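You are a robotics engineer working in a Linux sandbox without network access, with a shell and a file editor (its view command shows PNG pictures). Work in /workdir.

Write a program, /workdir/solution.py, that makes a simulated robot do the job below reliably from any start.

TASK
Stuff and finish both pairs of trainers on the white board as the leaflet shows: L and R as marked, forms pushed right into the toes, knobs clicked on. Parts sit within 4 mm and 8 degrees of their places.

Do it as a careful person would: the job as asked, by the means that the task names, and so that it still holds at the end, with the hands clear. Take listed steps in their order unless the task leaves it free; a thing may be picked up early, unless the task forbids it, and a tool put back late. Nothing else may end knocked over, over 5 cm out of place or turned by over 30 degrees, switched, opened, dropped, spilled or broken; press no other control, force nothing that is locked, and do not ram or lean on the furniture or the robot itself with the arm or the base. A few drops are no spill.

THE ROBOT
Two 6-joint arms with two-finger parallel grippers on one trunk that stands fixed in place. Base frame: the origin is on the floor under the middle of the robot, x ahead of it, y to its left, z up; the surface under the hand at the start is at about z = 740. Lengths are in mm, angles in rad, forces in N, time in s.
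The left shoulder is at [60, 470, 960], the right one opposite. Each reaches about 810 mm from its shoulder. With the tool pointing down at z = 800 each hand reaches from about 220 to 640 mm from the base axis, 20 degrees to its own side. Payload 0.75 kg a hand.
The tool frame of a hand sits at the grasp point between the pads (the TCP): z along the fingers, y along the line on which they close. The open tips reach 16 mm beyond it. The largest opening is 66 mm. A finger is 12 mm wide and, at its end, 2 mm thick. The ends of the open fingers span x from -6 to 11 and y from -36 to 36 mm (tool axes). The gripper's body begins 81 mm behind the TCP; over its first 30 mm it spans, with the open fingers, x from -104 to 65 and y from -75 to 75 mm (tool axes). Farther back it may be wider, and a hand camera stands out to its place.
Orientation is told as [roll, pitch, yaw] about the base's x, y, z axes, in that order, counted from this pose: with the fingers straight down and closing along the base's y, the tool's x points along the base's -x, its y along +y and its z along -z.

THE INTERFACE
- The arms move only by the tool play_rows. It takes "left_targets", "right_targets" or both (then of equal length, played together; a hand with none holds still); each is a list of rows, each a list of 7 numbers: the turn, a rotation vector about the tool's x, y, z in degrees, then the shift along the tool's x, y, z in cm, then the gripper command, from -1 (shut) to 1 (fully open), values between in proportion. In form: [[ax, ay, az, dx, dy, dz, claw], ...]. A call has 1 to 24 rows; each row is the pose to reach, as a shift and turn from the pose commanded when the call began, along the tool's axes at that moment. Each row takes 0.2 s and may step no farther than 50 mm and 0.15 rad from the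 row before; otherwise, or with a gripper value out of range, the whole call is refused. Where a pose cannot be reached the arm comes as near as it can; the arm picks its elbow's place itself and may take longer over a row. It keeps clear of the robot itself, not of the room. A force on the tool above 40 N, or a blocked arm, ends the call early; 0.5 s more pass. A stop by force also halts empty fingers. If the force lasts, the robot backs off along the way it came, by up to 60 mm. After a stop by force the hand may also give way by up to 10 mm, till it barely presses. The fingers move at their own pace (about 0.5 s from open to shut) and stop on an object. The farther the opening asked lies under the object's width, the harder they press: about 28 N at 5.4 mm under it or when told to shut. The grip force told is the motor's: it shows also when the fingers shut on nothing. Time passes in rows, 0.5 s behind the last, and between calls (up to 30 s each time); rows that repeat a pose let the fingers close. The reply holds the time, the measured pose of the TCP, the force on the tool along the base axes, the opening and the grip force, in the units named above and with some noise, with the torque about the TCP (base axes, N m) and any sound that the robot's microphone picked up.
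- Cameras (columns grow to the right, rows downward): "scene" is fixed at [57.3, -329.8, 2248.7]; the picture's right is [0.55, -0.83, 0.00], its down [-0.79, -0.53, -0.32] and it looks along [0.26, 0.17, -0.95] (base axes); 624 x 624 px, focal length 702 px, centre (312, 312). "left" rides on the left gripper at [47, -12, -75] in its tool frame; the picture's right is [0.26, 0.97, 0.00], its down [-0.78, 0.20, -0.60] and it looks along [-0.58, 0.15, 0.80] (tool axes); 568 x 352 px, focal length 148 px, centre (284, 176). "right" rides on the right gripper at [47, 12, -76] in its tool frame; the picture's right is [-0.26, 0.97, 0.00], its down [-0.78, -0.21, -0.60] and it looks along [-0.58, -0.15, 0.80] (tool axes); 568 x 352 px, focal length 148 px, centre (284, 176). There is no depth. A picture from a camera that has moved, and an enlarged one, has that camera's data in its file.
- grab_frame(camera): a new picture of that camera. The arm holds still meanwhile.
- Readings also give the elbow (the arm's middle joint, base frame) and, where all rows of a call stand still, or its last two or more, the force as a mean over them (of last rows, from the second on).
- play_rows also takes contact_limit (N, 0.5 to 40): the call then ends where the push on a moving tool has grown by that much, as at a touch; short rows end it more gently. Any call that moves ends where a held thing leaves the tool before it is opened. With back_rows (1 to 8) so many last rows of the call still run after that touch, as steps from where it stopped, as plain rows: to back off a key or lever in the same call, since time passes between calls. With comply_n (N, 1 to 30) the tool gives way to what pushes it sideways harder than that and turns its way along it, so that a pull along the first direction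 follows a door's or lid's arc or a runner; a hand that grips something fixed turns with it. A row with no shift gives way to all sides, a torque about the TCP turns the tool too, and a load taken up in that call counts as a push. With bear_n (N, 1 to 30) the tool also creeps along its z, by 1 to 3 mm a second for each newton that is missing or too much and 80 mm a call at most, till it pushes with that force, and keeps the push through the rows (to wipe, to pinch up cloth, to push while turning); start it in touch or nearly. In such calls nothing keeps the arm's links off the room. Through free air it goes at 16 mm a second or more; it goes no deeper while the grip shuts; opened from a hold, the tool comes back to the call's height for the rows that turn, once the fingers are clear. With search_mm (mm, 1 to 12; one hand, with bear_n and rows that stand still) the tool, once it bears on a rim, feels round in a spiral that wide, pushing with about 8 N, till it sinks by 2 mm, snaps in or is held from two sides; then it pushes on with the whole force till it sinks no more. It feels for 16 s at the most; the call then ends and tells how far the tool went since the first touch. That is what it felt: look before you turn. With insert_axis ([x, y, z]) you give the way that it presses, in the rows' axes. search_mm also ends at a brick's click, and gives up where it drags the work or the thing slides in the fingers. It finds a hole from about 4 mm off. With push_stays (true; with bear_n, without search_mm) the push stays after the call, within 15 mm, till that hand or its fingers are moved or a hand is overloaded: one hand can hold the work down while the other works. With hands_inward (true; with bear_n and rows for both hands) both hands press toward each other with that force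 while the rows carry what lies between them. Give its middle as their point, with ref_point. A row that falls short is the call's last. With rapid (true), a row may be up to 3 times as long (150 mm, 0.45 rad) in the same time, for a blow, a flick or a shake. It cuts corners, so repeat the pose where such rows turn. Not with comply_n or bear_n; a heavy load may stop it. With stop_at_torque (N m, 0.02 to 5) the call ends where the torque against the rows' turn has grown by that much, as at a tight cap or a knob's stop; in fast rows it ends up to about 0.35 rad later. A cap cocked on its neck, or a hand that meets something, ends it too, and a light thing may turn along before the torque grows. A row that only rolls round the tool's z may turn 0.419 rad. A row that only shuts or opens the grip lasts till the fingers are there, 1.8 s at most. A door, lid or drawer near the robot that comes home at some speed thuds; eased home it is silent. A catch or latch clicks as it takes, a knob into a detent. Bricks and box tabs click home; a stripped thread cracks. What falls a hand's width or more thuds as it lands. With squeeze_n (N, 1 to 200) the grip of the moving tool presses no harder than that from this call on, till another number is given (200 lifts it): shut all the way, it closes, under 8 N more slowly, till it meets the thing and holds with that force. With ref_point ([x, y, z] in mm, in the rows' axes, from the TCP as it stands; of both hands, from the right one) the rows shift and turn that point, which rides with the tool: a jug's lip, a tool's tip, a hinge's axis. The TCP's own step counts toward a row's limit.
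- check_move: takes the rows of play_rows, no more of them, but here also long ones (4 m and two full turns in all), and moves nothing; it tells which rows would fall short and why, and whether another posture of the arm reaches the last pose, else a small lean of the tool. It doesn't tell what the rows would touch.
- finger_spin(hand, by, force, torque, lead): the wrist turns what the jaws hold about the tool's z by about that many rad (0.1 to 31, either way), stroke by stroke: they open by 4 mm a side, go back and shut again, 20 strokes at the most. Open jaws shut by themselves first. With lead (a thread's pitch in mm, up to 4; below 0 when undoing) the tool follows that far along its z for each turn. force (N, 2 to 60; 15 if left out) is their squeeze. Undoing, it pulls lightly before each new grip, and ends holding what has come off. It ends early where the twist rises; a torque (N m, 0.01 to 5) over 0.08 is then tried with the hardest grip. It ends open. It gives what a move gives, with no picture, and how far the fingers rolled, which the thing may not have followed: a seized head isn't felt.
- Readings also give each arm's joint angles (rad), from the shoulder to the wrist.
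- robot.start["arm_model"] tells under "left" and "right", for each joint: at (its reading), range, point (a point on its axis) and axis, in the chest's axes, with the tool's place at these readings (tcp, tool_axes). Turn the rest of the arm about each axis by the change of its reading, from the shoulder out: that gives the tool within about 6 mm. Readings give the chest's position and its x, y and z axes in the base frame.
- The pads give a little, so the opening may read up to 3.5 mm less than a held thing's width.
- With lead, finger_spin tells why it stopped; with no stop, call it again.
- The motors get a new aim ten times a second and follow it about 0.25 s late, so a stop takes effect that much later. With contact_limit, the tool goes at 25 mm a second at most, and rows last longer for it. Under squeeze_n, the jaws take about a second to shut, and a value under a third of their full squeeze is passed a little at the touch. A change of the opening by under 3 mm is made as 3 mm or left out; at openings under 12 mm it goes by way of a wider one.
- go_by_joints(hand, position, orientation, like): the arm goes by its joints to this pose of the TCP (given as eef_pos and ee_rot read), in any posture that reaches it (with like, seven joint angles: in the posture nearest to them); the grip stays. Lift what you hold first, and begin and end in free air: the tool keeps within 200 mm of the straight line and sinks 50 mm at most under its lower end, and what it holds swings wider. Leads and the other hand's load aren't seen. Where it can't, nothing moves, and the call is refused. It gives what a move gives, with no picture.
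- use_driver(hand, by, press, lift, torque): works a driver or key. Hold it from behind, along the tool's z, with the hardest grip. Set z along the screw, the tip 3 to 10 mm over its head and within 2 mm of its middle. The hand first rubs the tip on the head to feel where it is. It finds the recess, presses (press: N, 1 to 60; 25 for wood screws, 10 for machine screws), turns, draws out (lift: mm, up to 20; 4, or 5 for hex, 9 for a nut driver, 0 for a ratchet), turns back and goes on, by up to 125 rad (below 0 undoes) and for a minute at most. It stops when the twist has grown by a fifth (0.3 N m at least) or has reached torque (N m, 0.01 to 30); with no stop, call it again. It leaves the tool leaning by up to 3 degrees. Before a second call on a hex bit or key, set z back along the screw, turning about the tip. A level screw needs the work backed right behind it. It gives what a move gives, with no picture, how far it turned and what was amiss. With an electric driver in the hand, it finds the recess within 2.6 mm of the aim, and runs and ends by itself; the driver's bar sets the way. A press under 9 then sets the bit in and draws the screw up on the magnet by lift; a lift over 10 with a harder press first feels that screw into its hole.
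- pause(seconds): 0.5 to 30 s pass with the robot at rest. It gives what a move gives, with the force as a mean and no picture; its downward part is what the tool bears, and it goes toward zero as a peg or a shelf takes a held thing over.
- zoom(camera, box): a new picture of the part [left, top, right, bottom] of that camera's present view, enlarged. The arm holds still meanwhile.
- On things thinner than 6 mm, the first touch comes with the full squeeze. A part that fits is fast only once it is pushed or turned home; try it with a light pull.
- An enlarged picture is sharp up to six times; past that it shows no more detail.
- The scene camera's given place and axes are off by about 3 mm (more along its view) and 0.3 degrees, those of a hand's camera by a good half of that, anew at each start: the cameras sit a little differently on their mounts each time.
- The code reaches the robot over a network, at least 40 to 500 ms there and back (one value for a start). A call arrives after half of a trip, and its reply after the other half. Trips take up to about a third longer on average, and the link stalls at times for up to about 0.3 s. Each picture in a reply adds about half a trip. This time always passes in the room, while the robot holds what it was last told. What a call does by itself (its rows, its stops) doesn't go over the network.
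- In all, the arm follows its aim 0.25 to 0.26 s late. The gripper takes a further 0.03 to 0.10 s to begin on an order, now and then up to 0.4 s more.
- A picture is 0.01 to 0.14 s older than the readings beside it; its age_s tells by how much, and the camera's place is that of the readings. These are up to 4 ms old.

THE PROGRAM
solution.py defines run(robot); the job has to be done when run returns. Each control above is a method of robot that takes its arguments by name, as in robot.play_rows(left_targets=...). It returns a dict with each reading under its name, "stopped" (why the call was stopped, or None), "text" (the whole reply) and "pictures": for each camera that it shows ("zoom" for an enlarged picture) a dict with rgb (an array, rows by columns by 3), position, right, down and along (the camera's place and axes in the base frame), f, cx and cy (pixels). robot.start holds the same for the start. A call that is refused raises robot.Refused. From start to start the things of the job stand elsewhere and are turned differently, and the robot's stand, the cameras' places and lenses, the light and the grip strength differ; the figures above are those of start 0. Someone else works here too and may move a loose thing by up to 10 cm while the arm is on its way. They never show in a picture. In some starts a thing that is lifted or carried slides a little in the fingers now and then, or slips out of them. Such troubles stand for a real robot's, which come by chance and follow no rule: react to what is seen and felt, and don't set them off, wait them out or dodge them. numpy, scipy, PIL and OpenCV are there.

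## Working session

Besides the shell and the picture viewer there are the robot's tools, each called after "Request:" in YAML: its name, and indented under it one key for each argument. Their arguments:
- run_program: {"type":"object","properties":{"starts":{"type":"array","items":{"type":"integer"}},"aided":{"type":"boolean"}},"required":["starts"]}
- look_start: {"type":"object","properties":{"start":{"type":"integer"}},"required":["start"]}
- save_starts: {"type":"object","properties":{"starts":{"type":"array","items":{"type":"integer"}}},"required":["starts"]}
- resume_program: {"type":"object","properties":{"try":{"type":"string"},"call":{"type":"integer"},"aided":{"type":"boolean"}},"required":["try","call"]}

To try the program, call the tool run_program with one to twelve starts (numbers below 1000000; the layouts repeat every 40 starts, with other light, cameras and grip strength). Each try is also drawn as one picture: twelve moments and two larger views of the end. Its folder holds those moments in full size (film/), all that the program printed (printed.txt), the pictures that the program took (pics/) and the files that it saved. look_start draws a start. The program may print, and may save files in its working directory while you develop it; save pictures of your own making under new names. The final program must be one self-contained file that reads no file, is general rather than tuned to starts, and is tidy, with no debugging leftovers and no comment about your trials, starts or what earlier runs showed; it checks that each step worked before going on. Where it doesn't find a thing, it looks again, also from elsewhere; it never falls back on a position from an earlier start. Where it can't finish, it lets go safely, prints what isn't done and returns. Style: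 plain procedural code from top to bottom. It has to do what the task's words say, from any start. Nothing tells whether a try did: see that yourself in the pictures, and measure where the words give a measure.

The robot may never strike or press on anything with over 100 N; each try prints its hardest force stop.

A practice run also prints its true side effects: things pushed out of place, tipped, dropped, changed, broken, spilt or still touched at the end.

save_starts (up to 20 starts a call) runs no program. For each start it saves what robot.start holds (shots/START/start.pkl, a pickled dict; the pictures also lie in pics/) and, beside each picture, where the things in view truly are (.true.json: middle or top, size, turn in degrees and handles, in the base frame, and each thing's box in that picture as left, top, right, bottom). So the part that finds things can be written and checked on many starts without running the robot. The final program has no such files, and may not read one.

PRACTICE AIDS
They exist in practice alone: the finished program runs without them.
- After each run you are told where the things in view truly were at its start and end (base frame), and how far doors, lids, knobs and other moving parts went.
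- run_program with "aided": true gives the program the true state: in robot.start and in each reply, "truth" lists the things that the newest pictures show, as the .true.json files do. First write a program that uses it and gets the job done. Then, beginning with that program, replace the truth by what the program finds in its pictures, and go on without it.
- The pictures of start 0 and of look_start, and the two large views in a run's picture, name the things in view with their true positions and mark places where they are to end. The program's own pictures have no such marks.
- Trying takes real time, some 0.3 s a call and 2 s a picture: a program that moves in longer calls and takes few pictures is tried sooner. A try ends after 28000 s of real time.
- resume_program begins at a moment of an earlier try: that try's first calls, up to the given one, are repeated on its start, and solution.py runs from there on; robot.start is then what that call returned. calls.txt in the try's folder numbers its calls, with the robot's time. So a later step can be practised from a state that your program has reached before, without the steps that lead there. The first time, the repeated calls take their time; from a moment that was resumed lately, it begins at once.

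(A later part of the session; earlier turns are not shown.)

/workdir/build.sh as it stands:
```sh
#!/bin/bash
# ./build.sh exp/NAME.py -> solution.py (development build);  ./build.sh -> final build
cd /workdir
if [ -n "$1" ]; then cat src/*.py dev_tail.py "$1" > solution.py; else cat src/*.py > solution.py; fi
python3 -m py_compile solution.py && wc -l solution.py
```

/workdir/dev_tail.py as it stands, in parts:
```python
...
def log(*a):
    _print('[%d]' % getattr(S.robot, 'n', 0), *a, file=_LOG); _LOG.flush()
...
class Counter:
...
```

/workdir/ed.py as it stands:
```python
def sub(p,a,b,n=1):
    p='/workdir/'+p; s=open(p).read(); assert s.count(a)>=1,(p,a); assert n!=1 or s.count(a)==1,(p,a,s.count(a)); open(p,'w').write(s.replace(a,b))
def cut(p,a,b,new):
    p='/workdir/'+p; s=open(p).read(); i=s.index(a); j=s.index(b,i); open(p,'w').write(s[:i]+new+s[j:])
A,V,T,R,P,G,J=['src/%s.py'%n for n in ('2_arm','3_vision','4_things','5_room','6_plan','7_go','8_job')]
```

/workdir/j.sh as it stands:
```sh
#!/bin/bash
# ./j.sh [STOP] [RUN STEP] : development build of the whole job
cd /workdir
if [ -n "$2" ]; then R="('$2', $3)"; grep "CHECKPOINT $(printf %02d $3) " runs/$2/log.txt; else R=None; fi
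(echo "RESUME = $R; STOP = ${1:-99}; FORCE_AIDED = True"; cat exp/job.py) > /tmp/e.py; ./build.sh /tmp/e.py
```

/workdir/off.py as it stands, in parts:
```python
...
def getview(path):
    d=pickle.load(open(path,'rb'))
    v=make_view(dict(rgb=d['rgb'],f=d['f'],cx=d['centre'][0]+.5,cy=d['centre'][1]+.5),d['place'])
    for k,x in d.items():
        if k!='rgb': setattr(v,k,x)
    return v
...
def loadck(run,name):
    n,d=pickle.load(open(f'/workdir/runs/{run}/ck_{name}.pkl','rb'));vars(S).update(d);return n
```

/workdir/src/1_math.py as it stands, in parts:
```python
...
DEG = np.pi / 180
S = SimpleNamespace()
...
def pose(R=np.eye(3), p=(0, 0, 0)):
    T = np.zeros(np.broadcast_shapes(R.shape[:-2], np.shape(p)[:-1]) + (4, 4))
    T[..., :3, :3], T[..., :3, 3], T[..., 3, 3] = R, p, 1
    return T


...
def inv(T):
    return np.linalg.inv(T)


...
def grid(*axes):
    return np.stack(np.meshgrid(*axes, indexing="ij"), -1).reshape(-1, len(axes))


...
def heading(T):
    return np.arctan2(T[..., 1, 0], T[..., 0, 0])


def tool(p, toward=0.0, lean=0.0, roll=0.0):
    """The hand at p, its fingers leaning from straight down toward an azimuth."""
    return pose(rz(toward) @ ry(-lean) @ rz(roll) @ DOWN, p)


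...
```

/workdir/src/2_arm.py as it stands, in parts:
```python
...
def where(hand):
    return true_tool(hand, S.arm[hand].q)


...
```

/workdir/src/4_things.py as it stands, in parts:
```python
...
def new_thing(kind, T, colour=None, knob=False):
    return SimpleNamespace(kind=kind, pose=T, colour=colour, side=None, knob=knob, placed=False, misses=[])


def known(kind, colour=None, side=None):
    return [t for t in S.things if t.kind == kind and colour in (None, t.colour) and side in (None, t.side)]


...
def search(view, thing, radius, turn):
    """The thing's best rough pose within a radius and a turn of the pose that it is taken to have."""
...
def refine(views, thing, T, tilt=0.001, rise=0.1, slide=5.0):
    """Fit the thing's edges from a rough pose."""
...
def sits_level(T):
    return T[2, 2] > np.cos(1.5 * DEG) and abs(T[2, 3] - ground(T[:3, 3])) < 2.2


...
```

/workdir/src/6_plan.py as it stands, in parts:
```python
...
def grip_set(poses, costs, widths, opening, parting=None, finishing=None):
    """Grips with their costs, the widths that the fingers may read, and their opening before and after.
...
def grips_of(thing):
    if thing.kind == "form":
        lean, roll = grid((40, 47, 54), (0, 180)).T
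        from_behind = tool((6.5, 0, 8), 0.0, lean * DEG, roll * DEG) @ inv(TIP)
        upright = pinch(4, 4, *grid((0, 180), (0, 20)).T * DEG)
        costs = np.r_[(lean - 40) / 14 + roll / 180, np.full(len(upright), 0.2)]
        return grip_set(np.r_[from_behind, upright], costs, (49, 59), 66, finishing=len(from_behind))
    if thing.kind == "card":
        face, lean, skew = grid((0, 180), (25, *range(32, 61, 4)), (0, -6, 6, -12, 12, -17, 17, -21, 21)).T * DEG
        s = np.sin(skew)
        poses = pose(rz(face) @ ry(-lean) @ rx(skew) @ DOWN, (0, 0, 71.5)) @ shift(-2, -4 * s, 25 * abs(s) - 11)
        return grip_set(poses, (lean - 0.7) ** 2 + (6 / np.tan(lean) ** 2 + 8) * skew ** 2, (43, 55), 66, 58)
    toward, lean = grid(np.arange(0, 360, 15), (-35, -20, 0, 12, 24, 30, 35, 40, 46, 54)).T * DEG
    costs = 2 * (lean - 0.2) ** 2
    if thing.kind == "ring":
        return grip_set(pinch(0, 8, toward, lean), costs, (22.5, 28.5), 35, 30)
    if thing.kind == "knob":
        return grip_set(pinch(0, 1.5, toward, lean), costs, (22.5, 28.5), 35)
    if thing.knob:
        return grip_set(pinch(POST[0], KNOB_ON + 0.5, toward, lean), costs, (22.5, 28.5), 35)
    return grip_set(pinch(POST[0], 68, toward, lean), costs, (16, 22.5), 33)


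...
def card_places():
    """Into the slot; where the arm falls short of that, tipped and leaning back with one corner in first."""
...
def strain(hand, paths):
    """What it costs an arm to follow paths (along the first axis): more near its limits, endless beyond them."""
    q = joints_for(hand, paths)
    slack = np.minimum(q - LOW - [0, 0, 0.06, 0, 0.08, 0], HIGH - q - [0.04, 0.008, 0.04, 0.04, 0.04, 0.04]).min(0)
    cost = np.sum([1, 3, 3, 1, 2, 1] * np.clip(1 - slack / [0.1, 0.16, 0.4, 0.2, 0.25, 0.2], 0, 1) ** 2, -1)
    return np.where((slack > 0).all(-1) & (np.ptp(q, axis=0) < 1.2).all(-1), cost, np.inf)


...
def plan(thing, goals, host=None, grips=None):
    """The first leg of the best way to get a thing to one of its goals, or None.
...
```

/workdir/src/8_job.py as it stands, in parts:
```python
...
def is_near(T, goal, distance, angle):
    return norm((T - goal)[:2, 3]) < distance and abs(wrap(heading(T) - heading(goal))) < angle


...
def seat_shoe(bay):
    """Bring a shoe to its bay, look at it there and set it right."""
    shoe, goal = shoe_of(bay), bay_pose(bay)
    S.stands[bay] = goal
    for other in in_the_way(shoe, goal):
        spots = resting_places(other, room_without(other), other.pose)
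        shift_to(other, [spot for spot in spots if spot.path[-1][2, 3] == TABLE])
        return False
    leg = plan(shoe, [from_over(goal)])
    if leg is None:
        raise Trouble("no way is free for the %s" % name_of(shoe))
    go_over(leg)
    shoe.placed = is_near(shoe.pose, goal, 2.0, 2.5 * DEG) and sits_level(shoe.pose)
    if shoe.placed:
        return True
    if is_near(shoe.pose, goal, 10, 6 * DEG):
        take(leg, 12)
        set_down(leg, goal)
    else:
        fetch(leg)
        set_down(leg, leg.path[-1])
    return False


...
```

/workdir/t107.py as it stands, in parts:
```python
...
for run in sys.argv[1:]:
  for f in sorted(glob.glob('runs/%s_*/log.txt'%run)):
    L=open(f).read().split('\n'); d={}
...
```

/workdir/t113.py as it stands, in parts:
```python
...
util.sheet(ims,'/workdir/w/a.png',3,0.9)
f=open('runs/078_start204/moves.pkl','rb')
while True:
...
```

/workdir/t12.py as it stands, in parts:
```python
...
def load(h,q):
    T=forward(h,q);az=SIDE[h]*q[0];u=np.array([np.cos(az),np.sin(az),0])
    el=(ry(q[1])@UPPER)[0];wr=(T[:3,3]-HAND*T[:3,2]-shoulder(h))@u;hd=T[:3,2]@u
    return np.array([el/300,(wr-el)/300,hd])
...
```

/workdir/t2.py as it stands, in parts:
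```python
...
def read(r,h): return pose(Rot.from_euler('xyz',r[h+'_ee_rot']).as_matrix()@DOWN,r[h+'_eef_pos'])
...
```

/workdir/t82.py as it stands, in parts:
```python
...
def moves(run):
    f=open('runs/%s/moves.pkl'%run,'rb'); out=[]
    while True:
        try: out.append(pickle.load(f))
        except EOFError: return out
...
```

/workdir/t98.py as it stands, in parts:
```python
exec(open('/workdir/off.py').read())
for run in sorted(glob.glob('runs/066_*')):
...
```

```bash
cd /workdir; cat off.py | head -50; sed -n 140,215p src/4_things.py; grep -n "def align" -A42 src/3_vision.py
```

```text
"offline helper: loads the real code"
import pickle,glob,json,sys
import util
for f in sorted(glob.glob('/workdir/src/*.py')): exec(compile(open(f).read(),f,'exec'))
np.set_printoptions(precision=2,suppress=True,linewidth=200)
def getview(path):
    d=pickle.load(open(path,'rb'))
    v=make_view(dict(rgb=d['rgb'],f=d['f'],cx=d['centre'][0]+.5,cy=d['centre'][1]+.5),d['place'])
    for k,x in d.items():
        if k!='rgb': setattr(v,k,x)
    return v
def views(run,tag='*'): return [getview(p) for p in sorted(glob.glob(f'/workdir/runs/{run}/v*_{tag}.pkl'))]
def img(v,g=0.7,mask=False):
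    im=(255*(v.rgb/255)**g).astype(np.uint8)
    if mask: im[~v.free]=im[~v.free]//2+np.array([90,0,0],np.uint8)
    return im
def draw(im,v,P,col=(255,255,0),r=0,k=1):
    uv,d=pixels(v,np.asarray(P)[...,:3].reshape(-1,3))
    for (a,b),z in zip(uv,d):
        if z>5 and abs(a)<3000 and abs(b)<3000: cv2.circle(im,(int(round((a+.5)*k-.5)),int(round((b+.5)*k-.5))),r,col,-1)
    return im
def show(T):
    return '(%.1f %.1f %.1f | %s)' % (*T[:3, 3], np.round(Rotation.from_matrix(T[:3, :3]).as_euler('xyz', degrees=True), 1))
def true_pose(t):
    return flat(*t['centre'][:2], (t['yaw'] + 90) * DEG, t['foot_top_z'][0])
def loadck(run,name):
    n,d=pickle.load(open(f'/workdir/runs/{run}/ck_{name}.pkl','rb'));vars(S).update(d);return n
    hide(view, solid_of(thing))


def forget(thing):
    S.things = [other for other in S.things if other is not thing]


def name_of(thing):
    return " ".join(word for word in (thing.colour, thing.side, thing.kind) if word)


def slot_pose():
    return S.board @ shift(SLOT, 0, BOARD_TOP)


def card_in_mouth(tip, back):
    """The card in the mouth of the slot, tipped about a lower corner and leaning back by so many degrees."""
    side, depth = np.copysign(1, tip), min(12 - 0.4 * abs(tip), 2 + 60 / max(back, 1))
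    corner = S.board @ shift(SLOT + depth * np.tan(back * DEG) / 2, 0.1 * tip - 25 * side, SLOT_TOP - depth)
    return corner @ pose(rx(tip * DEG) @ ry(-back * DEG)) @ shift(y=25 * side)


def in_stand(thing):
    return thing.kind == "card" and norm((thing.pose - slot_pose())[:2, 3]) > 25


def solid_of(thing):
    """The thing's surface in the base frame, with a shoe's knob or the card's stand."""
    parts = [SOLID[thing.kind]] + [SOLID["knob"] + [POST[0], 0, KNOB_ON]] * thing.knob + [STAND] * int(in_stand(thing))
    return apply(thing.pose, np.vstack(parts))


# ---------------------------------------------------------------- finding things

def fineness(view, p):
    """Pixels to a mm at a point."""
    return view.f / max(pixels(view, p)[1], 20)


def search(view, thing, radius, turn):
    """The thing's best rough pose within a radius and a turn of the pose that it is taken to have."""
    step = max(radius / 6, 1.0)
    steps = np.arange(-radius, radius + 0.1, step)
    slides = shift(*grid(steps, steps).T)
    pivot = apply(thing.pose, POST * (thing.kind == "shoe"))
    blur, found = int(np.clip(0.7 * step * fineness(view, pivot), 1.5, 8)), []
    for yaw in np.linspace(-turn, turn, 2 * int(turn / (0.05 if thing.kind == "shoe" else 0.1)) + 1):
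        T = nudge(np.r_[0, 0, yaw, 0, 0, 0], pivot) @ thing.pose
        rating = rate(view, edges_of(thing, view, T), slides @ T, blur)
        found.append((rating.max(), slides[rating.argmax()] @ T))
    return max(found, key=lambda f: f[0])[1]


def refine(views, thing, T, tilt=0.001, rise=0.1, slide=5.0):
    """Fit the thing's edges from a rough pose."""
    pivot = apply(T, POST * (thing.kind == "shoe"))
    first = np.clip(3.5 * fineness(views[0], pivot), 4, 16)
    last = max(first / 3.5, 4 if thing.kind == "knob" else 2)
    turn = 1e-4 if thing.kind in ("knob", "ring") else 0.1
    return align(views, lambda view, T: edges_of(thing, view, T), T, [tilt, tilt, turn, slide, slide, rise],
                 np.round(np.geomspace(first, last, 5)), pivot)


def fits(fit):
    return fit.share > 0.55 and fit.met >= 22


def match_shoe(view, shoe, T, tilt, rise):
    """The shoe's best fit from a rough pose. One that fits badly may ride on a rim."""
    first = refine([view], shoe, T, tilt, rise)
    found = [(first.met, first)]
    for roll in (0, -7, 7) if 0.25 < first.share < 0.7 else ():
        T = first.pose @ shift(*POST) @ pose(rx(roll * DEG)) @ shift(*-POST)
        for _ in range(5):
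            fit = refine([view], shoe, T, 0.15, 8)
            found.append((fit.met * (0.85 if roll else 1), fit))
176:def align(views, model, start, doubt, reaches=(10, 6, 4, 3, 2, 2), centre=None):
177-    """Refine the pose of a model on the edges in the views.
178-
179-    model(view, pose) gives edges in the thing's frame; doubt is how far the start may be off
180-    (three turns about centre, three shifts). Gives the pose, the number of edges that were met,
181-    their share of those in view, and the information matrix.
182-    """
183-    centre = start[:3, 3] if centre is None else centre
184-    d, prior = np.zeros(6), np.diag(np.asarray(doubt, float) ** -2)
185-    for reach in reaches:
186-        T = nudge(d, centre) @ start
187-        shapes = [model(view, T) for view in views]
188-        hits = [find_edges(view, moved(T, edges), reach) for view, edges in zip(views, shapes)]
189-        scale = 0.25 * reach
190-        for _ in range(3):
191-            T = nudge(d, centre) @ start
192-            info, pull, met, shown = np.zeros((6, 6)), np.zeros(6), 0, 0
193-            for view, edges, (uv, n, weight, visible) in zip(views, shapes, hits):
194-                P = apply(T, edges[:, :3])
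195-                now, depth = pixels(view, P)
196-                miss = np.sum((uv - now) * n, 1) * visible
197-                G = np.c_[view.f * n, -np.sum(n * (now - view.centre), 1)] / np.maximum(depth, 15)[:, None]
198-                G = G @ view.place[:3, :3].T * visible[:, None]
199-                J = np.c_[np.cross(P - centre - d[3:], G), G]
200-                k = weight / (1 + (miss / scale) ** 2) / max(1, scale) ** 2
201-                info, pull = info + J.T @ (J * k[:, None]), pull + J.T @ (k * miss)
202-                met, shown = met + np.sum((weight > 0) & (abs(miss) < 0.6 * reach)), shown + visible.sum()
203-            d = d + np.linalg.solve(info + prior, pull - prior @ d)
204-    return SimpleNamespace(pose=nudge(d, centre) @ start, met=met, shown=shown, share=met / max(shown, 1), info=info)
205-
206-
207-def rate(view, edges, poses, blur):
208-    """How well the edges lie on steps in the picture, at each of the poses."""
209-    if blur not in view.blurred:
210-        view.blurred[blur] = np.stack([cv2.GaussianBlur(c, (0, 0), blur) for c in view.channels])
211-    uv, depth = pixels(view, apply_each(poses, edges[:, :3]))
212-    t = pixels(view, apply_each(poses, edges[:, :3] + 0.2 * edges[:, 3:6]))[0] - uv
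213-    n = np.stack([-t[..., 1], t[..., 0]], -1) * blur / (norm(t)[..., None] + 1e-9)
214-    step = sample(view.blurred[blur], edges[:, 6], uv + n) - sample(view.blurred[blur], edges[:, 6], uv - n)
215-    return (np.clip(step, -10, 25) * in_view(view, uv, depth)).mean(1)
216-
217-
218-# ---------------------------------------------------------------- the board
```

```bash
cd /workdir; cat > t110.py <<'E'
exec(open('/workdir/off.py').read())
import re
rows=[]
for run in sys.argv[1:]:
  for d in sorted(glob.glob(f'runs/{run}_start*')):
    mv=[]; f=open(d+'/moves.pkl','rb')
    while True:
        try: mv.append(pickle.load(f))
        except EOFError: break
    lines=open(d+'/log.txt').read().split('\n')
    for p in sorted(glob.glob(d+'/v*_sight_form.pkl')):
        n=int(p.split('/')[-1][1:5]); v=getview(p); S.board=v.board
        m=[x for x in mv if x['call']>=n and 'take' in x['who']]
        if not m or m[0]['call']>n+2: continue
        fit=refine([v],v.thing,v.thing.pose,0.001,6)
        fit=refine([v],v.thing,fit.pose,0.001,6)
        after=[l for l in lines if l.startswith('[') and n<int(l[1:l.index(']')])<n+16 and ('held' in l or 'Trouble' in l)]
        q=m[0]['q']
        rows.append((abs(q[3]),'%s %d %s q %s dz %.1f %d/%d | %s'%(d[5:],n,m[0]['hand'][0],q,fit.pose[2,3]-740,fit.met,fit.shown,re.sub(r'q \[.*?\]','',after[0])[6:75] if after else '')))
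for r in sorted(rows): print(r[1])
E
python3 t110.py 078 079 > /tmp/o.txt; wc -l /tmp/o.txt; awk 'NR%6==0' /tmp/o.txt | head -12; tail -32 /tmp/o.txt
```

```text
110 /tmp/o.txt
078_start208 315 l q [ 0.26  0.23  2.43 -0.08  0.44 -0.51] dz -0.8 57/64 |   held width 54.7  truth-me [ 1.3 -0.8  0.9] yaw -0.2 tilt 0/0
079_start242 266 l q [-0.2   0.99  1.11  0.25  1.66 -2.78] dz -0.4 34/38 |   held width 54.6  
078_start211 632 r q [ 0.09  0.52  2.11  0.4   1.18 -2.94] dz -0.6 36/40 |   held width 54.5  truth-me [ 0.2 -0.3 -0.7] yaw 0.2 tilt 45/44
078_start204 287 l q [-0.18  0.47  2.23  0.47  1.08 -2.8 ] dz 0.4 31/37 |   held width 54.6  truth-me [ 0.4 -0.1 -0. ] yaw -2.2 tilt 45/44
079_start249 669 r q [ 1.18  1.01  1.05  0.53  0.46 -0.91] dz 0.5 32/36 |   held width 54.8  
079_start244 570 r q [ 0.37  0.52  2.13 -0.6   1.02  2.68] dz -0.5 32/43 |   held width 54.3  
079_start250 416 l q [ 1.16  1.07  0.99  0.71  0.46 -1.02] dz -0.2 29/40 |   held width 54.6  
078_start214 373 l q [ 0.11  0.7   1.73  0.89  1.06 -2.29] dz 0.0 34/39 |   held width 54.9  truth-me [-0.3 -0.3 -1. ] yaw -0.8 tilt 45/45
078_start203 861 r q [ 0.1   0.6   1.93  0.93  0.99 -2.49] dz 0.2 30/39 |   held width 54.3  truth-me [-0.5 -1.1 -0.2] yaw 0.8 tilt 45/45
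079_start252 350 l q [ 0.39  0.77  1.76 -0.97  1.19  2.52] dz -0.8 30/33 |   held width 54.6  
078_start213 386 l q [ 0.65  0.43  2.34 -1.1   0.81  2.65] dz -0.2 28/39 |   held width 54.8  truth-me [ 0.8  0.3 -0.9] yaw 0.6 tilt 45/45
078_start208 589 r q [ 0.3   0.48  2.23  1.18  0.76 -2.44] dz -0.2 27/40 |   held width 54.7  truth-me [-0.2 -0.7 -0.4] yaw 0.9 tilt 45/44
079_start245 612 r q [ 0.31  0.62  2.01  1.29  0.85 -2.46] dz 0.3 30/37 |   held width 54.7  
078_start212 628 r q [-0.05  0.49  2.22  1.3   0.67 -2.46] dz 0.1 31/37 |   held width 54.6  truth-me [-1.5  0.2  0.3] yaw 0.2 tilt 45/45
078_start214 669 r q [ 0.14  0.63  1.99  1.33  0.86 -2.48] dz 0.4 26/35 |   held width 54.6  truth-me [0.  0.1 0.9] yaw 0.4 tilt 45/45
079_start244 154 l q [ 0.19  0.41  2.39  1.34  0.72 -2.55] dz -0.0 33/40 |   held width 54.7  
078_start204 176 l q [ 0.19  0.42  2.39  1.34  0.72 -2.55] dz -1.3 39/41 |   held width 54.6  truth-me [0.2 0.3 0.4] yaw -0.3 tilt 45/44
079_start242 542 r q [ 0.52  0.52  2.14  1.34  0.68 -2.37] dz 0.1 24/39 |   held width 54.6  
079_start253 488 r q [ 0.52  0.55  2.04  1.35  0.59 -2.19] dz -0.2 27/39 |   held width 54.4  
078_start200 384 r q [ 0.14  0.43  2.39  1.36  0.69 -2.56] dz 0.4 32/39 |   held width 54.6  truth-me [ 0.5 -0.1 -0.7] yaw 1.8 tilt 45/45
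078_start213 565 r q [ 0.51  0.56  2.04  1.36  0.6  -2.2 ] dz -0.0 28/39 |   held width 54.5  truth-me [ 2.3  1.5 -0.3] yaw 1.1 tilt 45/45
079_start252 505 r q [ 0.42  0.55  2.07  1.37  0.57 -2.26] dz 0.5 35/41 |   held width 53.8  
079_start256 651 r q [ 0.18  0.61  2.02  1.37  0.81 -2.48] dz 0.2 32/35 |   held width 54.8  
078_start212 781 r q [ 0.42  0.55  2.07  1.38  0.57 -2.28] dz -0.3 33/37 |   held width 54.6  truth-me [-1.9  0.  -0.5] yaw 1.7 tilt 45/44
078_start215 178 l q [-0.38  0.41  2.42  1.42  0.67 -2.56] dz -1.8 35/41 |   held width 54.0  truth-me [-1.   0.5  0.8] yaw 2.2 tilt 47/45
078_start200 126 l q [ 0.24  0.44  2.35  1.49  0.66 -2.61] dz -1.0 39/41 |   held width 54.1  truth-me [-1.5 -0.   2.2] yaw -0.2 tilt 47/45
078_start213 166 l q [ 0.17  0.38  2.48 -1.6   0.64  2.72] dz -0.1 25/39 |   held width 54.0  truth-me [-0.5  0.2  0.8] yaw 0.2 tilt 47/45
079_start253 175 l q [ 0.16  0.39  2.47 -1.6   0.65  2.72] dz 0.1 33/41 |   held width 54.4  
079_start256 223 l q [-0.44  0.51  2.32  1.62  0.73 -2.7 ] dz -0.5 35/36 |   held width 54.4  
079_start257 178 l q [-0.44  0.42  2.4   1.64  0.62 -2.58] dz -0.9 34/37 |   held width 54.2  
078_start200 505 r q [-0.21  0.47  2.24  1.71  0.5  -2.39] dz 0.3 30/43 |   held width 53.3  truth-me [-5.3 -0.2  3.9] yaw -0.1 tilt 51/44
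078_start203 391 l q [ 0.12  0.64  2.11  1.79  0.79 -2.68] dz -1.1 28/34 |   held width 54.6  truth-me [ 0.9 -0.8  0.1] yaw -1.8 tilt 46/45
079_start243 218 l q [ 0.12  0.64  2.11  1.79  0.79 -2.68] dz -1.0 25/30 |   held width 54.2  
079_start249 648 l q [ 0.54  0.45  2.3   1.79  0.53 -2.54] dz -0.9 36/37 |   held width 54.0  
078_start208 271 l q [-0.22  0.33  2.76  2.    0.63  0.08] dz -0.9 54/64 | Trouble: the form is not held well
078_start211 317 l q [ 0.42  0.34  2.64  2.01  0.6  -2.87] dz -0.1 33/37 |   held width 54.6  truth-me [ 0.   0.1 -0.3] yaw -1.4 tilt 45/45
078_start208 297 l q [-0.2   0.31  2.78  2.06  0.63  0.05] dz -0.7 53/59 | Trouble: the left arm was stopped: out of reach
079_start250 593 r q [0.3  0.37 2.6  2.16 0.57 0.22] dz -0.9 43/64 |   held width 54.3  
079_start250 267 l q [-0.11  0.37  2.53 -2.18  0.58  2.81] dz 0.5 32/43 |   held width 54.6  
078_start213 307 l q [ 0.49  0.34  2.68 -2.5   0.59 -0.1 ] dz -1.4 50/64 | Trouble: the fingers miss the form
079_start253 306 l q [ 0.49  0.35  2.68 -2.5   0.6  -0.1 ] dz -0.9 52/64 | Trouble: the form is not held well
078_start213 330 l q [ 0.49  0.34  2.67 -2.51  0.58 -0.1 ] dz -0.7 43/64 | Trouble: the fingers miss the form
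079_start253 335 l q [ 0.43  0.34  2.69 -2.64  0.61 -0.06] dz -1.0 46/64 |   held width 54.1  
078_start213 349 l q [ 0.43  0.33  2.72 -2.74  0.62 -0.03] dz -1.0 42/64 | Trouble: the fingers miss the form
```

```bash
cd /workdir; for f in runs/07[2-9]_start*/log.txt; do grep -A6 "leg form cost [0-9.]* [a-z]* [135] to" $f | grep "leg form\|held width\|miss the\|not held" | cut -c1-130 | sed "s|^|$(basename $(dirname $f) | sed s/_start/./) |"; done | awk '/leg form/{l=$1" "$2" "$7" "$8; next} l{ $1="";$2=""; print l, $0; l=""}' | cut -c1-150; sed -n 224,262p src/4_things.py | grep -v "^$" | head -5; grep -n "def locate" -A24 src/4_things.py; grep -n "^TIP" src/*.py
```

```text
072.127 [700] right 1   held width 54.3 q [ 0.79 0.77 0.95 0.03 1.48 -2.46] truth-me [0.9 0.7 0.2] yaw -0.3 tilt 45/44
072.128 [285] left 1   held width 53.6 q [ 0.84 0.83 0.85 -0. 1.49 -2.31] truth-me [-1.7 1.1 2.4] yaw -2.1 tilt 45/44
072.133 [262] left 1   held width 54.1 q [ 0.62 0.71 1.07 0.02 1.44 -2.55] truth-me [ 0.7 -0.1 0.2] yaw 3.5 tilt 45/45
072.139 [607] right 1   held width 54.0 q [ 0.84 0.96 0.57 0.07 1.65 -2.3 ] truth-me [-1.1 -1. 0.9] yaw -0.4 tilt 46/44
075.161 [585] right 1   held width 54.2 q [ 0.7 0.39 1.62 0.05 1.2 -2.44] truth-me [ 0.1 -0.2 0.5] yaw -0.5 tilt 45/44
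075.165 [301] left 1   held width 54.2 q [ 0.67 0.82 0.86 0.09 1.51 -2.46] truth-me [0.6 0.4 0.5] yaw -0.1 tilt 45/45
075.169 [412] right 1   held width 54.5 q [ 0.87 0.96 0.59 0.01 1.61 -2.33] truth-me [ 1.3 -0.6 -0.9] yaw -0.3 tilt 45/44
078.201 [583] right 1   held width 54.5 q [ 0.72 0.37 1.66 0.04 1.18 -2.42] truth-me [ 1.6 0.2 -0.7] yaw -0.6 tilt 45/44
078.207 [567] right 1   held width 54.3 q [ 0.8 0.73 1.03 0.03 1.44 -2.41] truth-me [1.5 0. 0.2] yaw -0.9 tilt 45/44
078.208 [267] left 1   Trouble: the form is not held well
078.212 [300] left 1   held width 54.2 q [ 0.49 0.73 1.03 0.04 1.45 -2.65] truth-me [ 1.1 -0.4 -0. ] yaw -0.5 tilt 45/45
078.213 [303] left 1   Trouble: the fingers miss the form
078.213 [327] left 1   Trouble: the fingers miss the form
078.213 [346] left 1   Trouble: the fingers miss the form
078.219 [599] right 1   held width 54.0 q [ 0.86 0.91 0.68 0.07 1.6 -2.3 ] truth-me [-0.7 0.2 1.8] yaw 0.9 tilt 46/44
079.245 [315] left 1   held width 54.2 q [ 0.68 0.78 0.92 0.09 1.47 -2.43]
079.249 [475] right 1   held width 54.3 q [ 0.75 0.58 1.29 0.01 1.29 -2.49]
079.250 [589] right 1   held width 54.3 q [ 0.55 0.35 1.72 -0.07 1.11 2.17]
079.253 [302] left 1   Trouble: the form is not held well
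079.253 [332] left 1   held width 54.1 q [ 0.63 0.69 1.1 0.02 1.43 -2.52]
        down, starts = search(view, new_thing("card", upright), radius, turn), []
    else:
        down, starts = slot_pose(), [card.pose, *[card_in_mouth(*way) for way in grid((-12, -4, 4, 12), (10, 20, 30))]]
    starts += [down @ pose(ry(lean * DEG)) for lean in (0, -4.5, 4.5)]
    return max((refine([view], card, T, 0.05, 2) for T in starts), key=lambda fit: fit.met)
231:def locate(view, thing, radius):
232-    """Correct a thing's pose from a view. A shoe's marks tell whether it is tilted or rides on a rim."""
233-    shoe, turn = thing.kind == "shoe", 0.02 * radius * (thing.kind not in ("knob", "ring"))
234-    if thing.kind == "card":
235-        fit = match_card(view, thing, radius, turn)
236-    else:
237-        rough = search(view, thing, radius, turn)
238-        fit = match_shoe(view, thing, rough, 0.05, 4) if shoe else refine([view], thing, rough, 0.004, 0.3)
239-    if fits(fit) and (thing.kind == "card" or shoe and not sits_level(fit.pose)):
240-        thing.pose = fit.pose
241-    elif fits(fit):
242-        level = flat(*fit.pose[:2, 3], heading(fit.pose), ground(fit.pose[:3, 3]) if shoe else thing.pose[2, 3])
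243-        thing.pose = refine([view], thing, level, 1e-4, 0.01).pose
244-    return fits(fit)
245-
246-
247-def sits_level(T):
248-    return T[2, 2] > np.cos(1.5 * DEG) and abs(T[2, 3] - ground(T[:3, 3])) < 2.2
249-
250-
251-def colours_at(view, points):
252-    uv, depth = pixels(view, points)
253-    u, v = np.clip(uv, 0, view.size - 1).round().astype(int).T
254-    return view.rgb[v, u][in_view(view, uv, depth)]
255-
src/1_math.py:120:TIP = shift(2, 0, 16)
```

```bash
cd /workdir; cat > t111.py <<'E'
exec(open('/workdir/off.py').read())
orig=grips_of
def mk(extra):
    def g(thing):
        G=orig(thing)
        if thing.kind=='card':
            face, lean, skew = grid((0, 180), (25, *range(32, 61, 4)), (0, -6, 6, -12, 12, -17, 17, -21, 21)).T * DEG
            G.costs=G.costs+extra(skew/DEG)
        return G
    return g
def desc(leg):
    if leg is None: return 'NONE'
    k=int(np.argmin(abs(leg.grips.poses - leg.grip).sum((1, 2)))); D=inv(S.board)@leg.path[-1]; z=D[:3,2]
    return '%.1f %s lean %d skew %d tip %.0f back %.0f'%(leg.cost,leg.hand[0],(25, *range(32, 61, 4))[k%81//9],(0, -6, 6, -12, 12, -17, 17, -21, 21)[k%9],np.arcsin(z[1])/DEG,-np.arcsin(z[0])/DEG)
for d in sorted(glob.glob('runs/07[589]_start*')):
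    if not glob.glob(d+'/ck_39.pkl'): continue
    loadck(d[5:],'39')
    for t in S.things: t.misses=[]
    if S.board[0,3]<560: continue
    card=known('card')[0]; out=[]
    for extra in (lambda s:0*s, lambda s:1e3*(abs(s)>18), lambda s:1e3*(abs(s)>13)):
        grips_of=mk(extra); out.append(desc(plan(card,card_places())))
    print(d[5:],int(d.split('start')[1])%40,S.board[:2,3].round(),'stand %.0f'%(heading(card.pose)/DEG),' | '.join(out),flush=True)
E
python3 t111.py; python3 - <<'E'
import pickle,glob,numpy as np,collections
c=collections.Counter()
for d in sorted(glob.glob('/workdir/runs/07[89]_start*')):
    f=open(d+'/moves.pkl','rb')
    while True:
        try: m=pickle.load(f)
        except EOFError: break
        if m['path'][:,2].max()>2.55 and 'glide' in m['who']: c[(d[-3:],[w for w in m['who'] if w in('put_form','seat_shoe','click_knob','hang_ring','take','set_down','shift_to','drag_form')][0],round(m['path'][:,2].max(),1))]+=1
print(c)
E
```

```text
075_start166 6 [589.  17.] stand -68 32.5 l lean 44 skew -12 tip 16 back 12 | 32.5 l lean 44 skew -12 tip 16 back 12 | 32.5 l lean 44 skew -12 tip 16 back 12
075_start176 16 [592.  17.] stand 96 19.5 l lean 40 skew -12 tip 14 back 12 | 19.5 l lean 40 skew -12 tip 14 back 12 | 19.5 l lean 40 skew -12 tip 14 back 12
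075_start178 18 [582. -33.] stand -92 15.4 r lean 44 skew 12 tip -12 back 9 | 15.4 r lean 44 skew 12 tip -12 back 9 | 15.4 r lean 44 skew 12 tip -12 back 9
078_start212 12 [586.  68.] stand -66 7.0 l lean 48 skew -6 tip 7 back 6 | 7.0 l lean 48 skew -6 tip 7 back 6 | 7.0 l lean 48 skew -6 tip 7 back 6
078_start214 14 [589.  16.] stand -68 23.0 l lean 40 skew -12 tip 16 back 12 | 23.0 l lean 40 skew -12 tip 16 back 12 | 23.0 l lean 40 skew -12 tip 16 back 12
079_start243 3 [594. -36.] stand -95 12.6 r lean 44 skew 17 tip -7 back 9 | 12.6 r lean 44 skew 17 tip -7 back 9 | 12.7 r lean 48 skew 12 tip -10 back 6
079_start246 6 [588.  13.] stand -67 24.5 l lean 36 skew -12 tip 15 back 15 | 24.5 l lean 36 skew -12 tip 15 back 15 | 24.5 l lean 36 skew -12 tip 15 back 15
079_start252 12 [588.  68.] stand -66 6.9 l lean 52 skew -12 tip 7 back 0 | 6.9 l lean 52 skew -12 tip 7 back 0 | 6.9 l lean 52 skew -12 tip 7 back 0
079_start256 16 [585.  18.] stand 96 19.5 l lean 40 skew -12 tip 14 back 12 | 19.5 l lean 40 skew -12 tip 14 back 12 | 19.5 l lean 40 skew -12 tip 14 back 12
079_start258 18 [595. -39.] stand -92 15.5 r lean 44 skew 21 tip -10 back 9 | 15.5 r lean 40 skew 17 tip -12 back 9 | 16.2 r lean 44 skew 12 tip -12 back 9
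Counter({('213', 'take', np.float64(2.7)): 16, ('211', 'take', np.float64(2.6)): 12, ('253', 'take', np.float64(2.7)): 12, ('253', 'set_down', np.float64(2.7)): 9, ('201', 'take', np.float64(2.6)): 8, ('208', 'take', np.float64(2.8)): 8, ('250', 'take', np.float64(2.6)): 5, ('208', 'set_down', np.float64(2.8)): 4, ('208', 'set_down', np.float64(2.7)): 3})
```

```bash
cd /workdir; cat > t112.py <<'E'
import re,glob,sys,numpy as np
BY=[150,50,-50,-150]; first={};again=[];last=[];vis=[]
for run in sys.argv[1:]:
  for d in sorted(glob.glob(f'runs/{run}_start*')):
    step=None; seq=[]
    def flush():
        if step and seq:
            first.setdefault('stuff' if 5<step[0]<26 else 'knob' if step[0]>=26 else 'init',[]).append(seq[0]); again.extend(s for s in seq[1:] if max(abs(s[0]),abs(s[1]))<8)
            if step[0]>=26: last.append(seq[-1]+(step[1],))
    for l in open(d+'/log.txt'):
        m=re.search(r'STEP (\d+) (\w+) \((\d)?',l)
        if m: flush(); seq=[]; step=(int(m[1]),int(m[3])) if m[2]=='seat_shoe' else None
        m=re.search(r'sight \w+ \w shoe True \S+ \((\S+) (\S+) (\S+) @(\S+)\)',l)
        if m and step:
            seq.append((float(m[1])-3.3,float(m[2])-BY[step[1]],float(m[4])))
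            t=re.search(r'truth-me \[\s*(\S+)\s+(\S+)',l)
            if t and abs(seq[-1][1])<8: vis.append((float(t[1]),float(t[2]),step[1]))
    flush()
np.set_printoptions(precision=2,suppress=True)
def st(n,a):
    a=np.array(a); a=a[np.hypot(a[:,0],a[:,1])<10]; r=np.hypot(a[:,0],a[:,1]); print(n,len(a),'mean',a.mean(0),'sd',a.std(0),'pct',np.percentile(r,[25,50,75,90]))
for k in ('stuff','knob'): st(k,first[k])
st('again',again)
for b in range(4): st('last%d'%b,[x[:3] for x in last if x[3]==b])
for b in range(4): st('vis%d'%b,[x[:2] for x in vis if x[2]==b])
E
python3 t112.py 078 079
```

```text
stuff 75 mean [6.56 0.05 0.08] sd [1.42 2.85 2.15] pct [6.3  7.46 8.25 8.72]
knob 95 mean [ 2.57 -0.08 -0.08] sd [2.11 1.85 1.55] pct [2.06 3.51 4.35 5.59]
again 324 mean [-0.41  0.05  0.06] sd [1.03 1.4  1.08] pct [0.84 1.26 1.8  2.33]
last0 24 mean [-0.16 -0.21  0.05] sd [0.73 0.82 0.61] pct [0.7  1.01 1.31 1.69]
last1 24 mean [-0.06  0.08 -0.25] sd [0.78 0.83 0.74] pct [0.72 1.28 1.41 1.51]
last2 24 mean [-0.16 -0.07 -0.2 ] sd [0.75 1.04 1.11] pct [0.81 1.26 1.68 1.8 ]
last3 23 mean [-0.37 -0.39  0.27] sd [0.56 0.87 0.89] pct [0.67 0.92 1.52 1.74]
vis0 70 mean [ 0.39 -0.64] sd [0.55 0.75] pct [0.55 0.88 1.3  1.92]
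vis1 64 mean [0.21 0.28] sd [0.47 0.56] pct [0.41 0.73 1.   1.19]
vis2 59 mean [ 0.03 -0.7 ] sd [0.44 0.7 ] pct [0.57 0.9  1.27 1.57]
vis3 61 mean [-0.05  0.14] sd [0.63 0.52] pct [0.42 0.7  0.92 1.22]
```

```bash
cd /workdir; grep -A30 "STEP 24 " runs/079_start253/log.txt | grep "RESULT\|pushed" | cut -c1-200; grep -A12 "STEP 23 " runs/079_start253/log.txt | grep "dragged" | cut -c1-250; for f in runs/07[89]_start*/log.txt; do grep -B1 "pushed True" $f | grep RESULT | awk '{print $4}' | tr '\n' ' '; echo -n " | "; grep -c "pushed" $f; done; python3 t105.py 078 | tail -1
```

```text
[714]   pushed False  next 0
[728]   pushed False  next 0
[742]   pushed False  next 0
[756]   pushed False  next 0
[695]   dragged -59.3,3,51 -32.3,-9,49 -57.4,6,50 -35.2,-4,49 -61.4,7,47 -59.3,8,45 -52.9,9,46 -47.7,11,45 -39.7,13,44 -36.3,13,44 COLLAR 
45.3,0.4,3.2 44.4,-0.7,-1.3 44.4,2.0,3.8 44.7,1.1,1.7  | 8
47.6,-0.6,-0.1 45.2,-0.3,-2.3 46.3,0.3,2.6 44.7,1.2,0.7  | 9
46.6,-1.9,-2.6 44.6,1.6,2.3 44.8,0.9,2.1 46.0,0.7,1.6  | 9
45.0,1.1,1.7 44.8,-1.1,-2.0 47.0,0.7,-0.6 45.6,-0.4,1.4  | 9
47.3,-0.3,2.4 45.2,-1.8,-2.6 47.1,-0.2,-1.1 45.1,2.9,4.9  | 10
47.0,0.6,0.7 46.3,-0.1,-3.1 46.6,-0.3,0.8 46.3,-0.5,-1.8  | 8
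44.7,1.5,1.2 45.5,-0.1,-1.9 44.1,1.7,2.8 45.7,1.8,2.5  | 10
46.4,-1.9,-1.9 46.5,-0.7,-1.0 44.7,-0.2,-1.6 44.0,-0.3,-0.9  | 9
45.3,1.0,1.4 47.8,2.3,-4.4 44.6,0.8,5.2 44.7,0.1,1.4  | 10
47.1,-0.1,1.1 False 44.6,-1.9,-1.3 44.5,-0.5,0.2  | 8
46.9,-0.2,3.2 44.4,-2.3,-1.1 46.1,-0.4,2.3 45.9,1.1,3.3  | 8
46.8,0.9,0.7 46.8,-0.3,-1.6 45.2,0.9,2.4 44.4,1.7,2.0  | 9
46.7,0.6,1.0 44.5,-1.9,-0.2 45.1,0.8,2.3 45.2,-0.4,-2.2  | 9
46.7,-1.9,1.0 46.0,0.4,-1.2 44.7,1.3,1.8 44.3,3.0,-0.8  | 8
46.1,1.2,1.7 44.5,-1.0,-2.3 44.2,1.8,1.5 46.5,-0.6,0.2  | 9
44.0,1.2,3.4 44.5,-1.8,-1.7 46.4,0.7,2.5 45.0,0.5,0.0  | 8
44.6,0.1,0.0 47.6,1.5,0.7 45.2,0.7,4.1 44.2,-0.4,-0.8  | 9
45.7,1.0,1.6 46.0,-0.1,0.7 45.7,0.2,2.2 46.3,1.1,-0.8  | 11
46.8,-1.4,1.4 46.7,-0.4,-2.3 44.9,-0.4,1.9 47.9,1.1,0.5  | 8
45.8,-1.5,-0.2 46.0,-0.6,-1.3 44.4,-1.1,1.4 44.7,0.2,2.3  | 8
46.1,0.4,2.7 45.7,-0.3,-0.8 46.0,-0.1,5.3 48.1,0.7,4.6  | 15
44.3,-0.8,-2.7 47.0,1.0,1.8 46.6,0.4,4.7 46.5,0.3,-1.5  | 10
46.8,0.8,1.0 46.5,-0.0,-2.6 47.6,0.2,3.5 46.0,-0.2,-0.4  | 9
45.1,-0.1,0.6 44.3,-0.2,-0.7 46.9,-0.9,3.7 45.9,-0.1,-1.3  | 9
done 48 [45.51 -0.31  0.48] [1.13 1.29 2.05] [2.13 2.13 2.14 2.21 2.27 2.27 2.4  2.44 3.13 3.13 3.44 3.51]
```

```bash
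cd /workdir; sed -n '/STEP 21 /,/STEP 26 /p' runs/079_start253/log.txt | grep -v "lookout\|CHECKP" | cut -c1-230
```

```text
[651] STEP 21 bring_near (3,) cpu 45
[651]   fingers 0.4 right
[651]   fingers 0.8 right
[651]   fingers 0.0 left
[651]   fingers 0.0 left
[651]   fingers 0.0 left
[651]   fingers 0.0 left
[651]   fingers 0.0 right
[651]   fingers 0.0 right
[651]   fingers 0.0 left
[651]   fingers 0.0 left
[651]   fingers 0.0 right
[651]   fingers 0.0 right
[651]   fingers 0.0 left
[651]   fingers 0.0 left
[651] STEP 22 put_form (3,) cpu 50
[651]  leg form cost 5.4 right 4 to (-10.4 -151.9 82.5 @4.7) 
[657]   sight form True 28/31 (-77.2 -419.1 0.0 @142.0) moved [-1.2  1.2] 
[664]   held width 54.2 q [ 0.83  0.84  0.82 -0.08  1.29  0.88] 
[665]   sight orange R shoe False 15/60 (4.6 -150.3 8.0 @-0.2) moved [0. 0.] 
[667]   sight orange R shoe True 52/58 (8.3 -150.4 5.2 @-0.9) moved [ 3.7 -0.1] 
[672]   let go dp [-3.7  2.5  0.6] dr [-0.2  0.3  0.1] 54.1
[674] STEP 23 drag_form (3,) cpu 51
[674]   fingers 0.4 right
[677]   sight orange R shoe True 80/91 (9.2 -147.7 8.0 @-2.7) moved [0.9 2.7] 
[682]   sight orange R shoe True 76/81 (9.1 -147.5 8.0 @-2.6) moved [-0.1  0.1] 
[687]   sight orange R shoe True 64/76 (9.7 -154.5 8.0 @2.3) moved [ 0.6 -7. ] 
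[695]   dragged -59.3,3,51 -32.3,-9,49 -57.4,6,50 -35.2,-4,49 -61.4,7,47 -59.3,8,45 -52.9,9,46 -47.7,11,45 -39.7,13,44 -36.3,13,44 COLLAR 
[695] STEP 24 push_form (3,) cpu 51
[695]   fingers 1.1 right
[697]   sight orange R shoe True 107/123 (10.4 -153.9 8.0 @2.6) moved [0.6 0.7] 
[699]   fingers 0.4 right
[701]   sight orange R shoe True 82/91 (10.4 -153.8 8.0 @2.4) moved [0. 0.] 
[706]   sight orange R shoe True 71/81 (10.2 -153.9 8.0 @2.6) moved [-0.2 -0.1] 
[714]   dragged -41.3,2,52 -59.1,4,50 -32.9,-7,51 -59.7,5,45 -58.5,7,44 -54.0,7,44 -49.8,10,43 -43.2,11,42 -36.2,11,42 COLLAR 
[714]   pushed False  next 0
[714]   fingers 1.1 right
[716]   sight orange R shoe True 102/119 (12.2 -152.9 8.0 @2.8) moved [2. 1.] 
[718]   fingers 0.5 right
[720]   sight orange R shoe True 83/94 (10.7 -153.7 8.0 @2.9) moved [-1.5 -0.7] 
[728]   dragged -43.3,3,49 -59.1,2,45 -57.1,4,44 -51.3,6,43 -49.4,8,41 -42.9,12,39 -38.4,12,40 COLLAR 
[728]   pushed False  next 0
[728]   fingers 1.1 right
[730]   sight orange R shoe True 101/123 (11.0 -153.6 8.0 @3.2) moved [0.3 0.1] 
[732]   fingers 0.4 right
[734]   sight orange R shoe True 77/90 (11.4 -153.4 8.0 @3.1) moved [0.4 0.2] 
[742]   dragged -43.9,4,49 -57.9,4,44 -56.8,5,42 -51.7,5,43 -48.2,8,40 -43.4,10,38 -38.5,11,38 COLLAR 
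[742]   pushed False  next 0
[742]   fingers 1.4 right
[744]   sight orange R shoe True 112/122 (11.3 -153.6 8.0 @3.2) moved [-0.1 -0.2] 
[746]   fingers 0.4 right
[748]   sight orange R shoe True 61/87 (12.9 -152.5 8.0 @2.7) moved [1.6 1.1] 
[756]   dragged -44.3,3,48 -57.3,4,46 -57.3,3,42 -51.5,5,41 -46.0,7,40 -39.2,7,44 -34.1,9,40 COLLAR 
[756]   pushed False  next 0
[756]   fingers 1.1 right
[758]   sight orange R shoe True 107/124 (11.1 -153.6 8.0 @3.2) moved [-1.8 -1.1] 
[760]   fingers 0.4 right
[762]   sight orange R shoe True 74/87 (11.5 -153.5 8.0 @3.0) moved [0.4 0.1] 
[770]   dragged -42.5,1,49 -60.2,2,45 -56.2,3,42 -49.6,2,40 -42.8,1,37 -34.8,-1,37 -28.7,-1,35 COLLAR 
[770]   pushed False  next 0
[770]   fingers 1.4 right
[772]   sight orange R shoe True 111/125 (11.0 -153.8 8.0 @3.1) moved [-0.5 -0.3] 
[775]   sight orange R shoe True 87/95 (11.0 -153.5 8.0 @3.1) moved [0.1 0.3] 
[786]   sight orange R shoe True 100/124 (10.6 -149.7 8.0 @0.5) moved [-0.5  3.8] 
[790]   sight orange R shoe True 71/118 (12.1 -149.9 8.0 @0.6) moved [ 1.5 -0.2] 
[791]   RESULT seen False 
[793]   sight orange R shoe True 70/114 (11.5 -149.5 8.0 @0.3) moved [-0.6  0.4] 
[794]   RESULT seen 40.2,1.6,6.4 
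[794]   pushed False -42.4,3,47 -32.1,1,28 -21.9,7,28 -21.6,0,27 -20.2,1,30 -18.1,-1,32 -14.9,-2,37 -16.4,-4,39 -14.5,0,38 -21.7,2,28 -21.1,-5,27 -19.7,-4,30 -17.6,-5,32 -14.3,-6,37 -15.7,-8,39 -14.0,-4,38 next [-14.5 -10.2  -0.7]
[794]   fingers 1.1 right
[797]   sight orange R shoe True 100/122 (10.8 -149.9 8.0 @0.6) moved [-0.7 -0.4] 
[800]   sight orange R shoe True 80/94 (10.8 -149.6 8.0 @0.5) moved [-0.   0.3] 
[811]   sight orange R shoe True 101/124 (10.5 -148.4 8.0 @-0.7) moved [-0.2  1.2] 
[815]   sight orange R shoe True 57/117 (11.9 -148.8 8.0 @-0.6) moved [ 1.3 -0.3] 
[816]   RESULT seen 41.5,3.5,4.9 
[816]   pushed False -44.8,2,44 -31.8,1,27 -23.1,3,27 -20.7,0,29 -18.2,-0,33 -15.5,-1,36 -14.2,-1,37 -14.6,-3,40 -13.0,1,40 -22.9,1,27 -20.4,-2,29 -17.9,-2,33 -15.3,-2,36 -13.9,-3,37 -14.3,-4,40 -12.7,-1,40 next [-13.2  -9.5   3.8
[816]   fingers 0.8 right
[819]   sight orange R shoe True 99/114 (10.7 -148.5 8.0 @-0.7) moved [-1.2  0.3] 
[822]   sight orange R shoe True 68/77 (10.9 -148.5 8.0 @-0.8) moved [ 0.3 -0.1] 
[833]   sight orange R shoe True 92/114 (10.8 -148.0 8.0 @-1.7) moved [-0.1  0.5] 
[837]   sight orange R shoe True 57/114 (12.4 -148.4 8.0 @-1.7) moved [ 1.6 -0.4] 
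[838]   RESULT seen False 
[840]   sight orange R shoe True 68/114 (12.0 -147.9 8.0 @-1.5) moved [-0.4  0.5] 
[841]   RESULT seen 43.5,3.2,5.1 
[841]   pushed False -45.3,2,44 -32.1,3,28 -21.2,6,28 -18.6,1,28 -14.9,2,34 -14.2,0,37 -11.0,-3,39 -14.2,-2,41 -13.0,-2,41 -21.1,5,28 -18.5,0,28 -14.8,2,34 -14.1,-0,37 -10.8,-4,39 -14.0,-3,41 -12.8,-3,41 next [-11.3  -8.8   3.1]
[841]   fingers 0.5 right
[844]   sight orange R shoe True 83/114 (11.0 -147.8 8.0 @-1.5) moved [-1.   0.1] 
[847]   sight orange R shoe True 75/79 (11.5 -148.3 8.0 @-1.8) moved [ 0.5 -0.4] 
[858]   sight orange R shoe True 87/117 (10.9 -147.9 8.0 @-1.0) moved [-0.6  0.3] 
[862]   sight orange R shoe True 63/117 (12.0 -148.3 8.0 @-1.1) moved [ 1.2 -0.4] 
[863]   RESULT seen False 
[865]   sight orange R shoe True 77/114 (11.7 -147.8 8.0 @-1.3) moved [-0.3  0.5] 
[866]   RESULT seen 48.1,0.7,4.6 
[866]   pushed True -44.3,2,44 -31.8,3,28 -21.0,6,27 -18.1,1,30 -14.3,2,36 -12.7,0,39 -9.8,-4,40 -14.6,-2,42 -11.8,0,40 -20.3,6,27 -17.5,1,30 -13.6,2,36 -12.1,-0,39 -9.3,-4,40 -14.0,-2,42 -11.2,0,40 next [-10.1  -8.1  -1.3]
[866] STEP 25 seat_shoe (3,) cpu 57
[866]  leg orange R shoe cost 3.3 right 36 to (3.3 -150.0 8.0 @-0.0) 
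[868]   sight orange R shoe True 99/124 (10.5 -147.9 8.0 @-1.0) moved [-1.3 -0. ] 
[883]   let go dp [-0.8 -0.3  0.3] dr [ 0.6  0.3 -0.9] 18.6
[885]  leg orange R shoe cost 3.3 right 26 to (3.3 -150.0 8.0 @-0.0) 
[887]   sight orange R shoe True 101/119 (1.8 -150.0 8.0 @0.2) moved [-1.5 -0. ] 
[887] STEP 26 click_knob (0,) cpu 57
```

```bash
cd /workdir; python3 - <<'E'
exec(open('/workdir/ed.py').read())
sub(T,"placed=False, misses=[])","placed=False, misses=[], resets=0)")
sub(J,"""    shoe.placed = is_near(shoe.pose, goal, 2.0, 2.5 * DEG) and sits_level(shoe.pose)
""","""    shoe.placed = is_near(shoe.pose, goal, min(1.5 + 0.15 * shoe.resets, 2.8), 2.5 * DEG) and sits_level(shoe.pose)
    shoe.resets = 0 if shoe.placed else shoe.resets + 1
""")
sub(P,"tool((6.5, 0, 8), 0.0","tool((6.5, 0, 7), 0.0")
sub(P,"(0, -6, 6, -12, 12, -17, 17, -21, 21)).T","(0, -6, 6, -12, 12, -17, 17)).T")
sub(P,"""        return grip_set(poses, (lean - 0.7) ** 2 + (6 / np.tan(lean) ** 2 + 8) * skew ** 2, (43, 55), 66, 58)""",
"""        costs = (lean - 0.7) ** 2 + (6 / np.tan(lean) ** 2 + 8) * skew ** 2 + 2 * (abs(skew) > 15 * DEG)
        return grip_set(poses, costs, (43, 55), 66, 58)""")
sub(P,"HIGH - q - [0.04, 0.008, 0.04, 0.04, 0.04, 0.04]).min(0)\n","HIGH - q - [0.04, 0.008, 0.04, 0.04, 0.04, 0.04]).min(0)\n    cramped = (q[..., 2] > 2.65).any(0)\n")
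sub(P,"np.where((slack > 0).all(-1) & (np.ptp","np.where((slack > 0).all(-1) & ~cramped & (np.ptp")
E
grep -n "strain(" src/*.py | cut -c1-170; ./j.sh
```

```text
src/6_plan.py:132:def strain(hand, paths):
src/6_plan.py:146:    costs = strain(hand, paths)
src/6_plan.py:185:            costs.append(np.concatenate([strain(hand, paths) + (grips.costs + spot.cost) / 2 for hand in SIDE]))
src/7_go.py:64:        if len(arm.sightings) < 7 and np.isfinite(strain(hand, T[None])) and hand_clearance(room, hand, T, 66) >= 15:
src/7_go.py:87:    costs = costs + np.array([strain(hand, poses[None]) + crowding(hand_clearance(room, hand, poses, 66) - 5) for hand in SIDE])
src/7_go.py:269:        if np.isfinite(strain(leg.hand, np.array([over, T]) @ leg.grip)):
2342 solution.py
```

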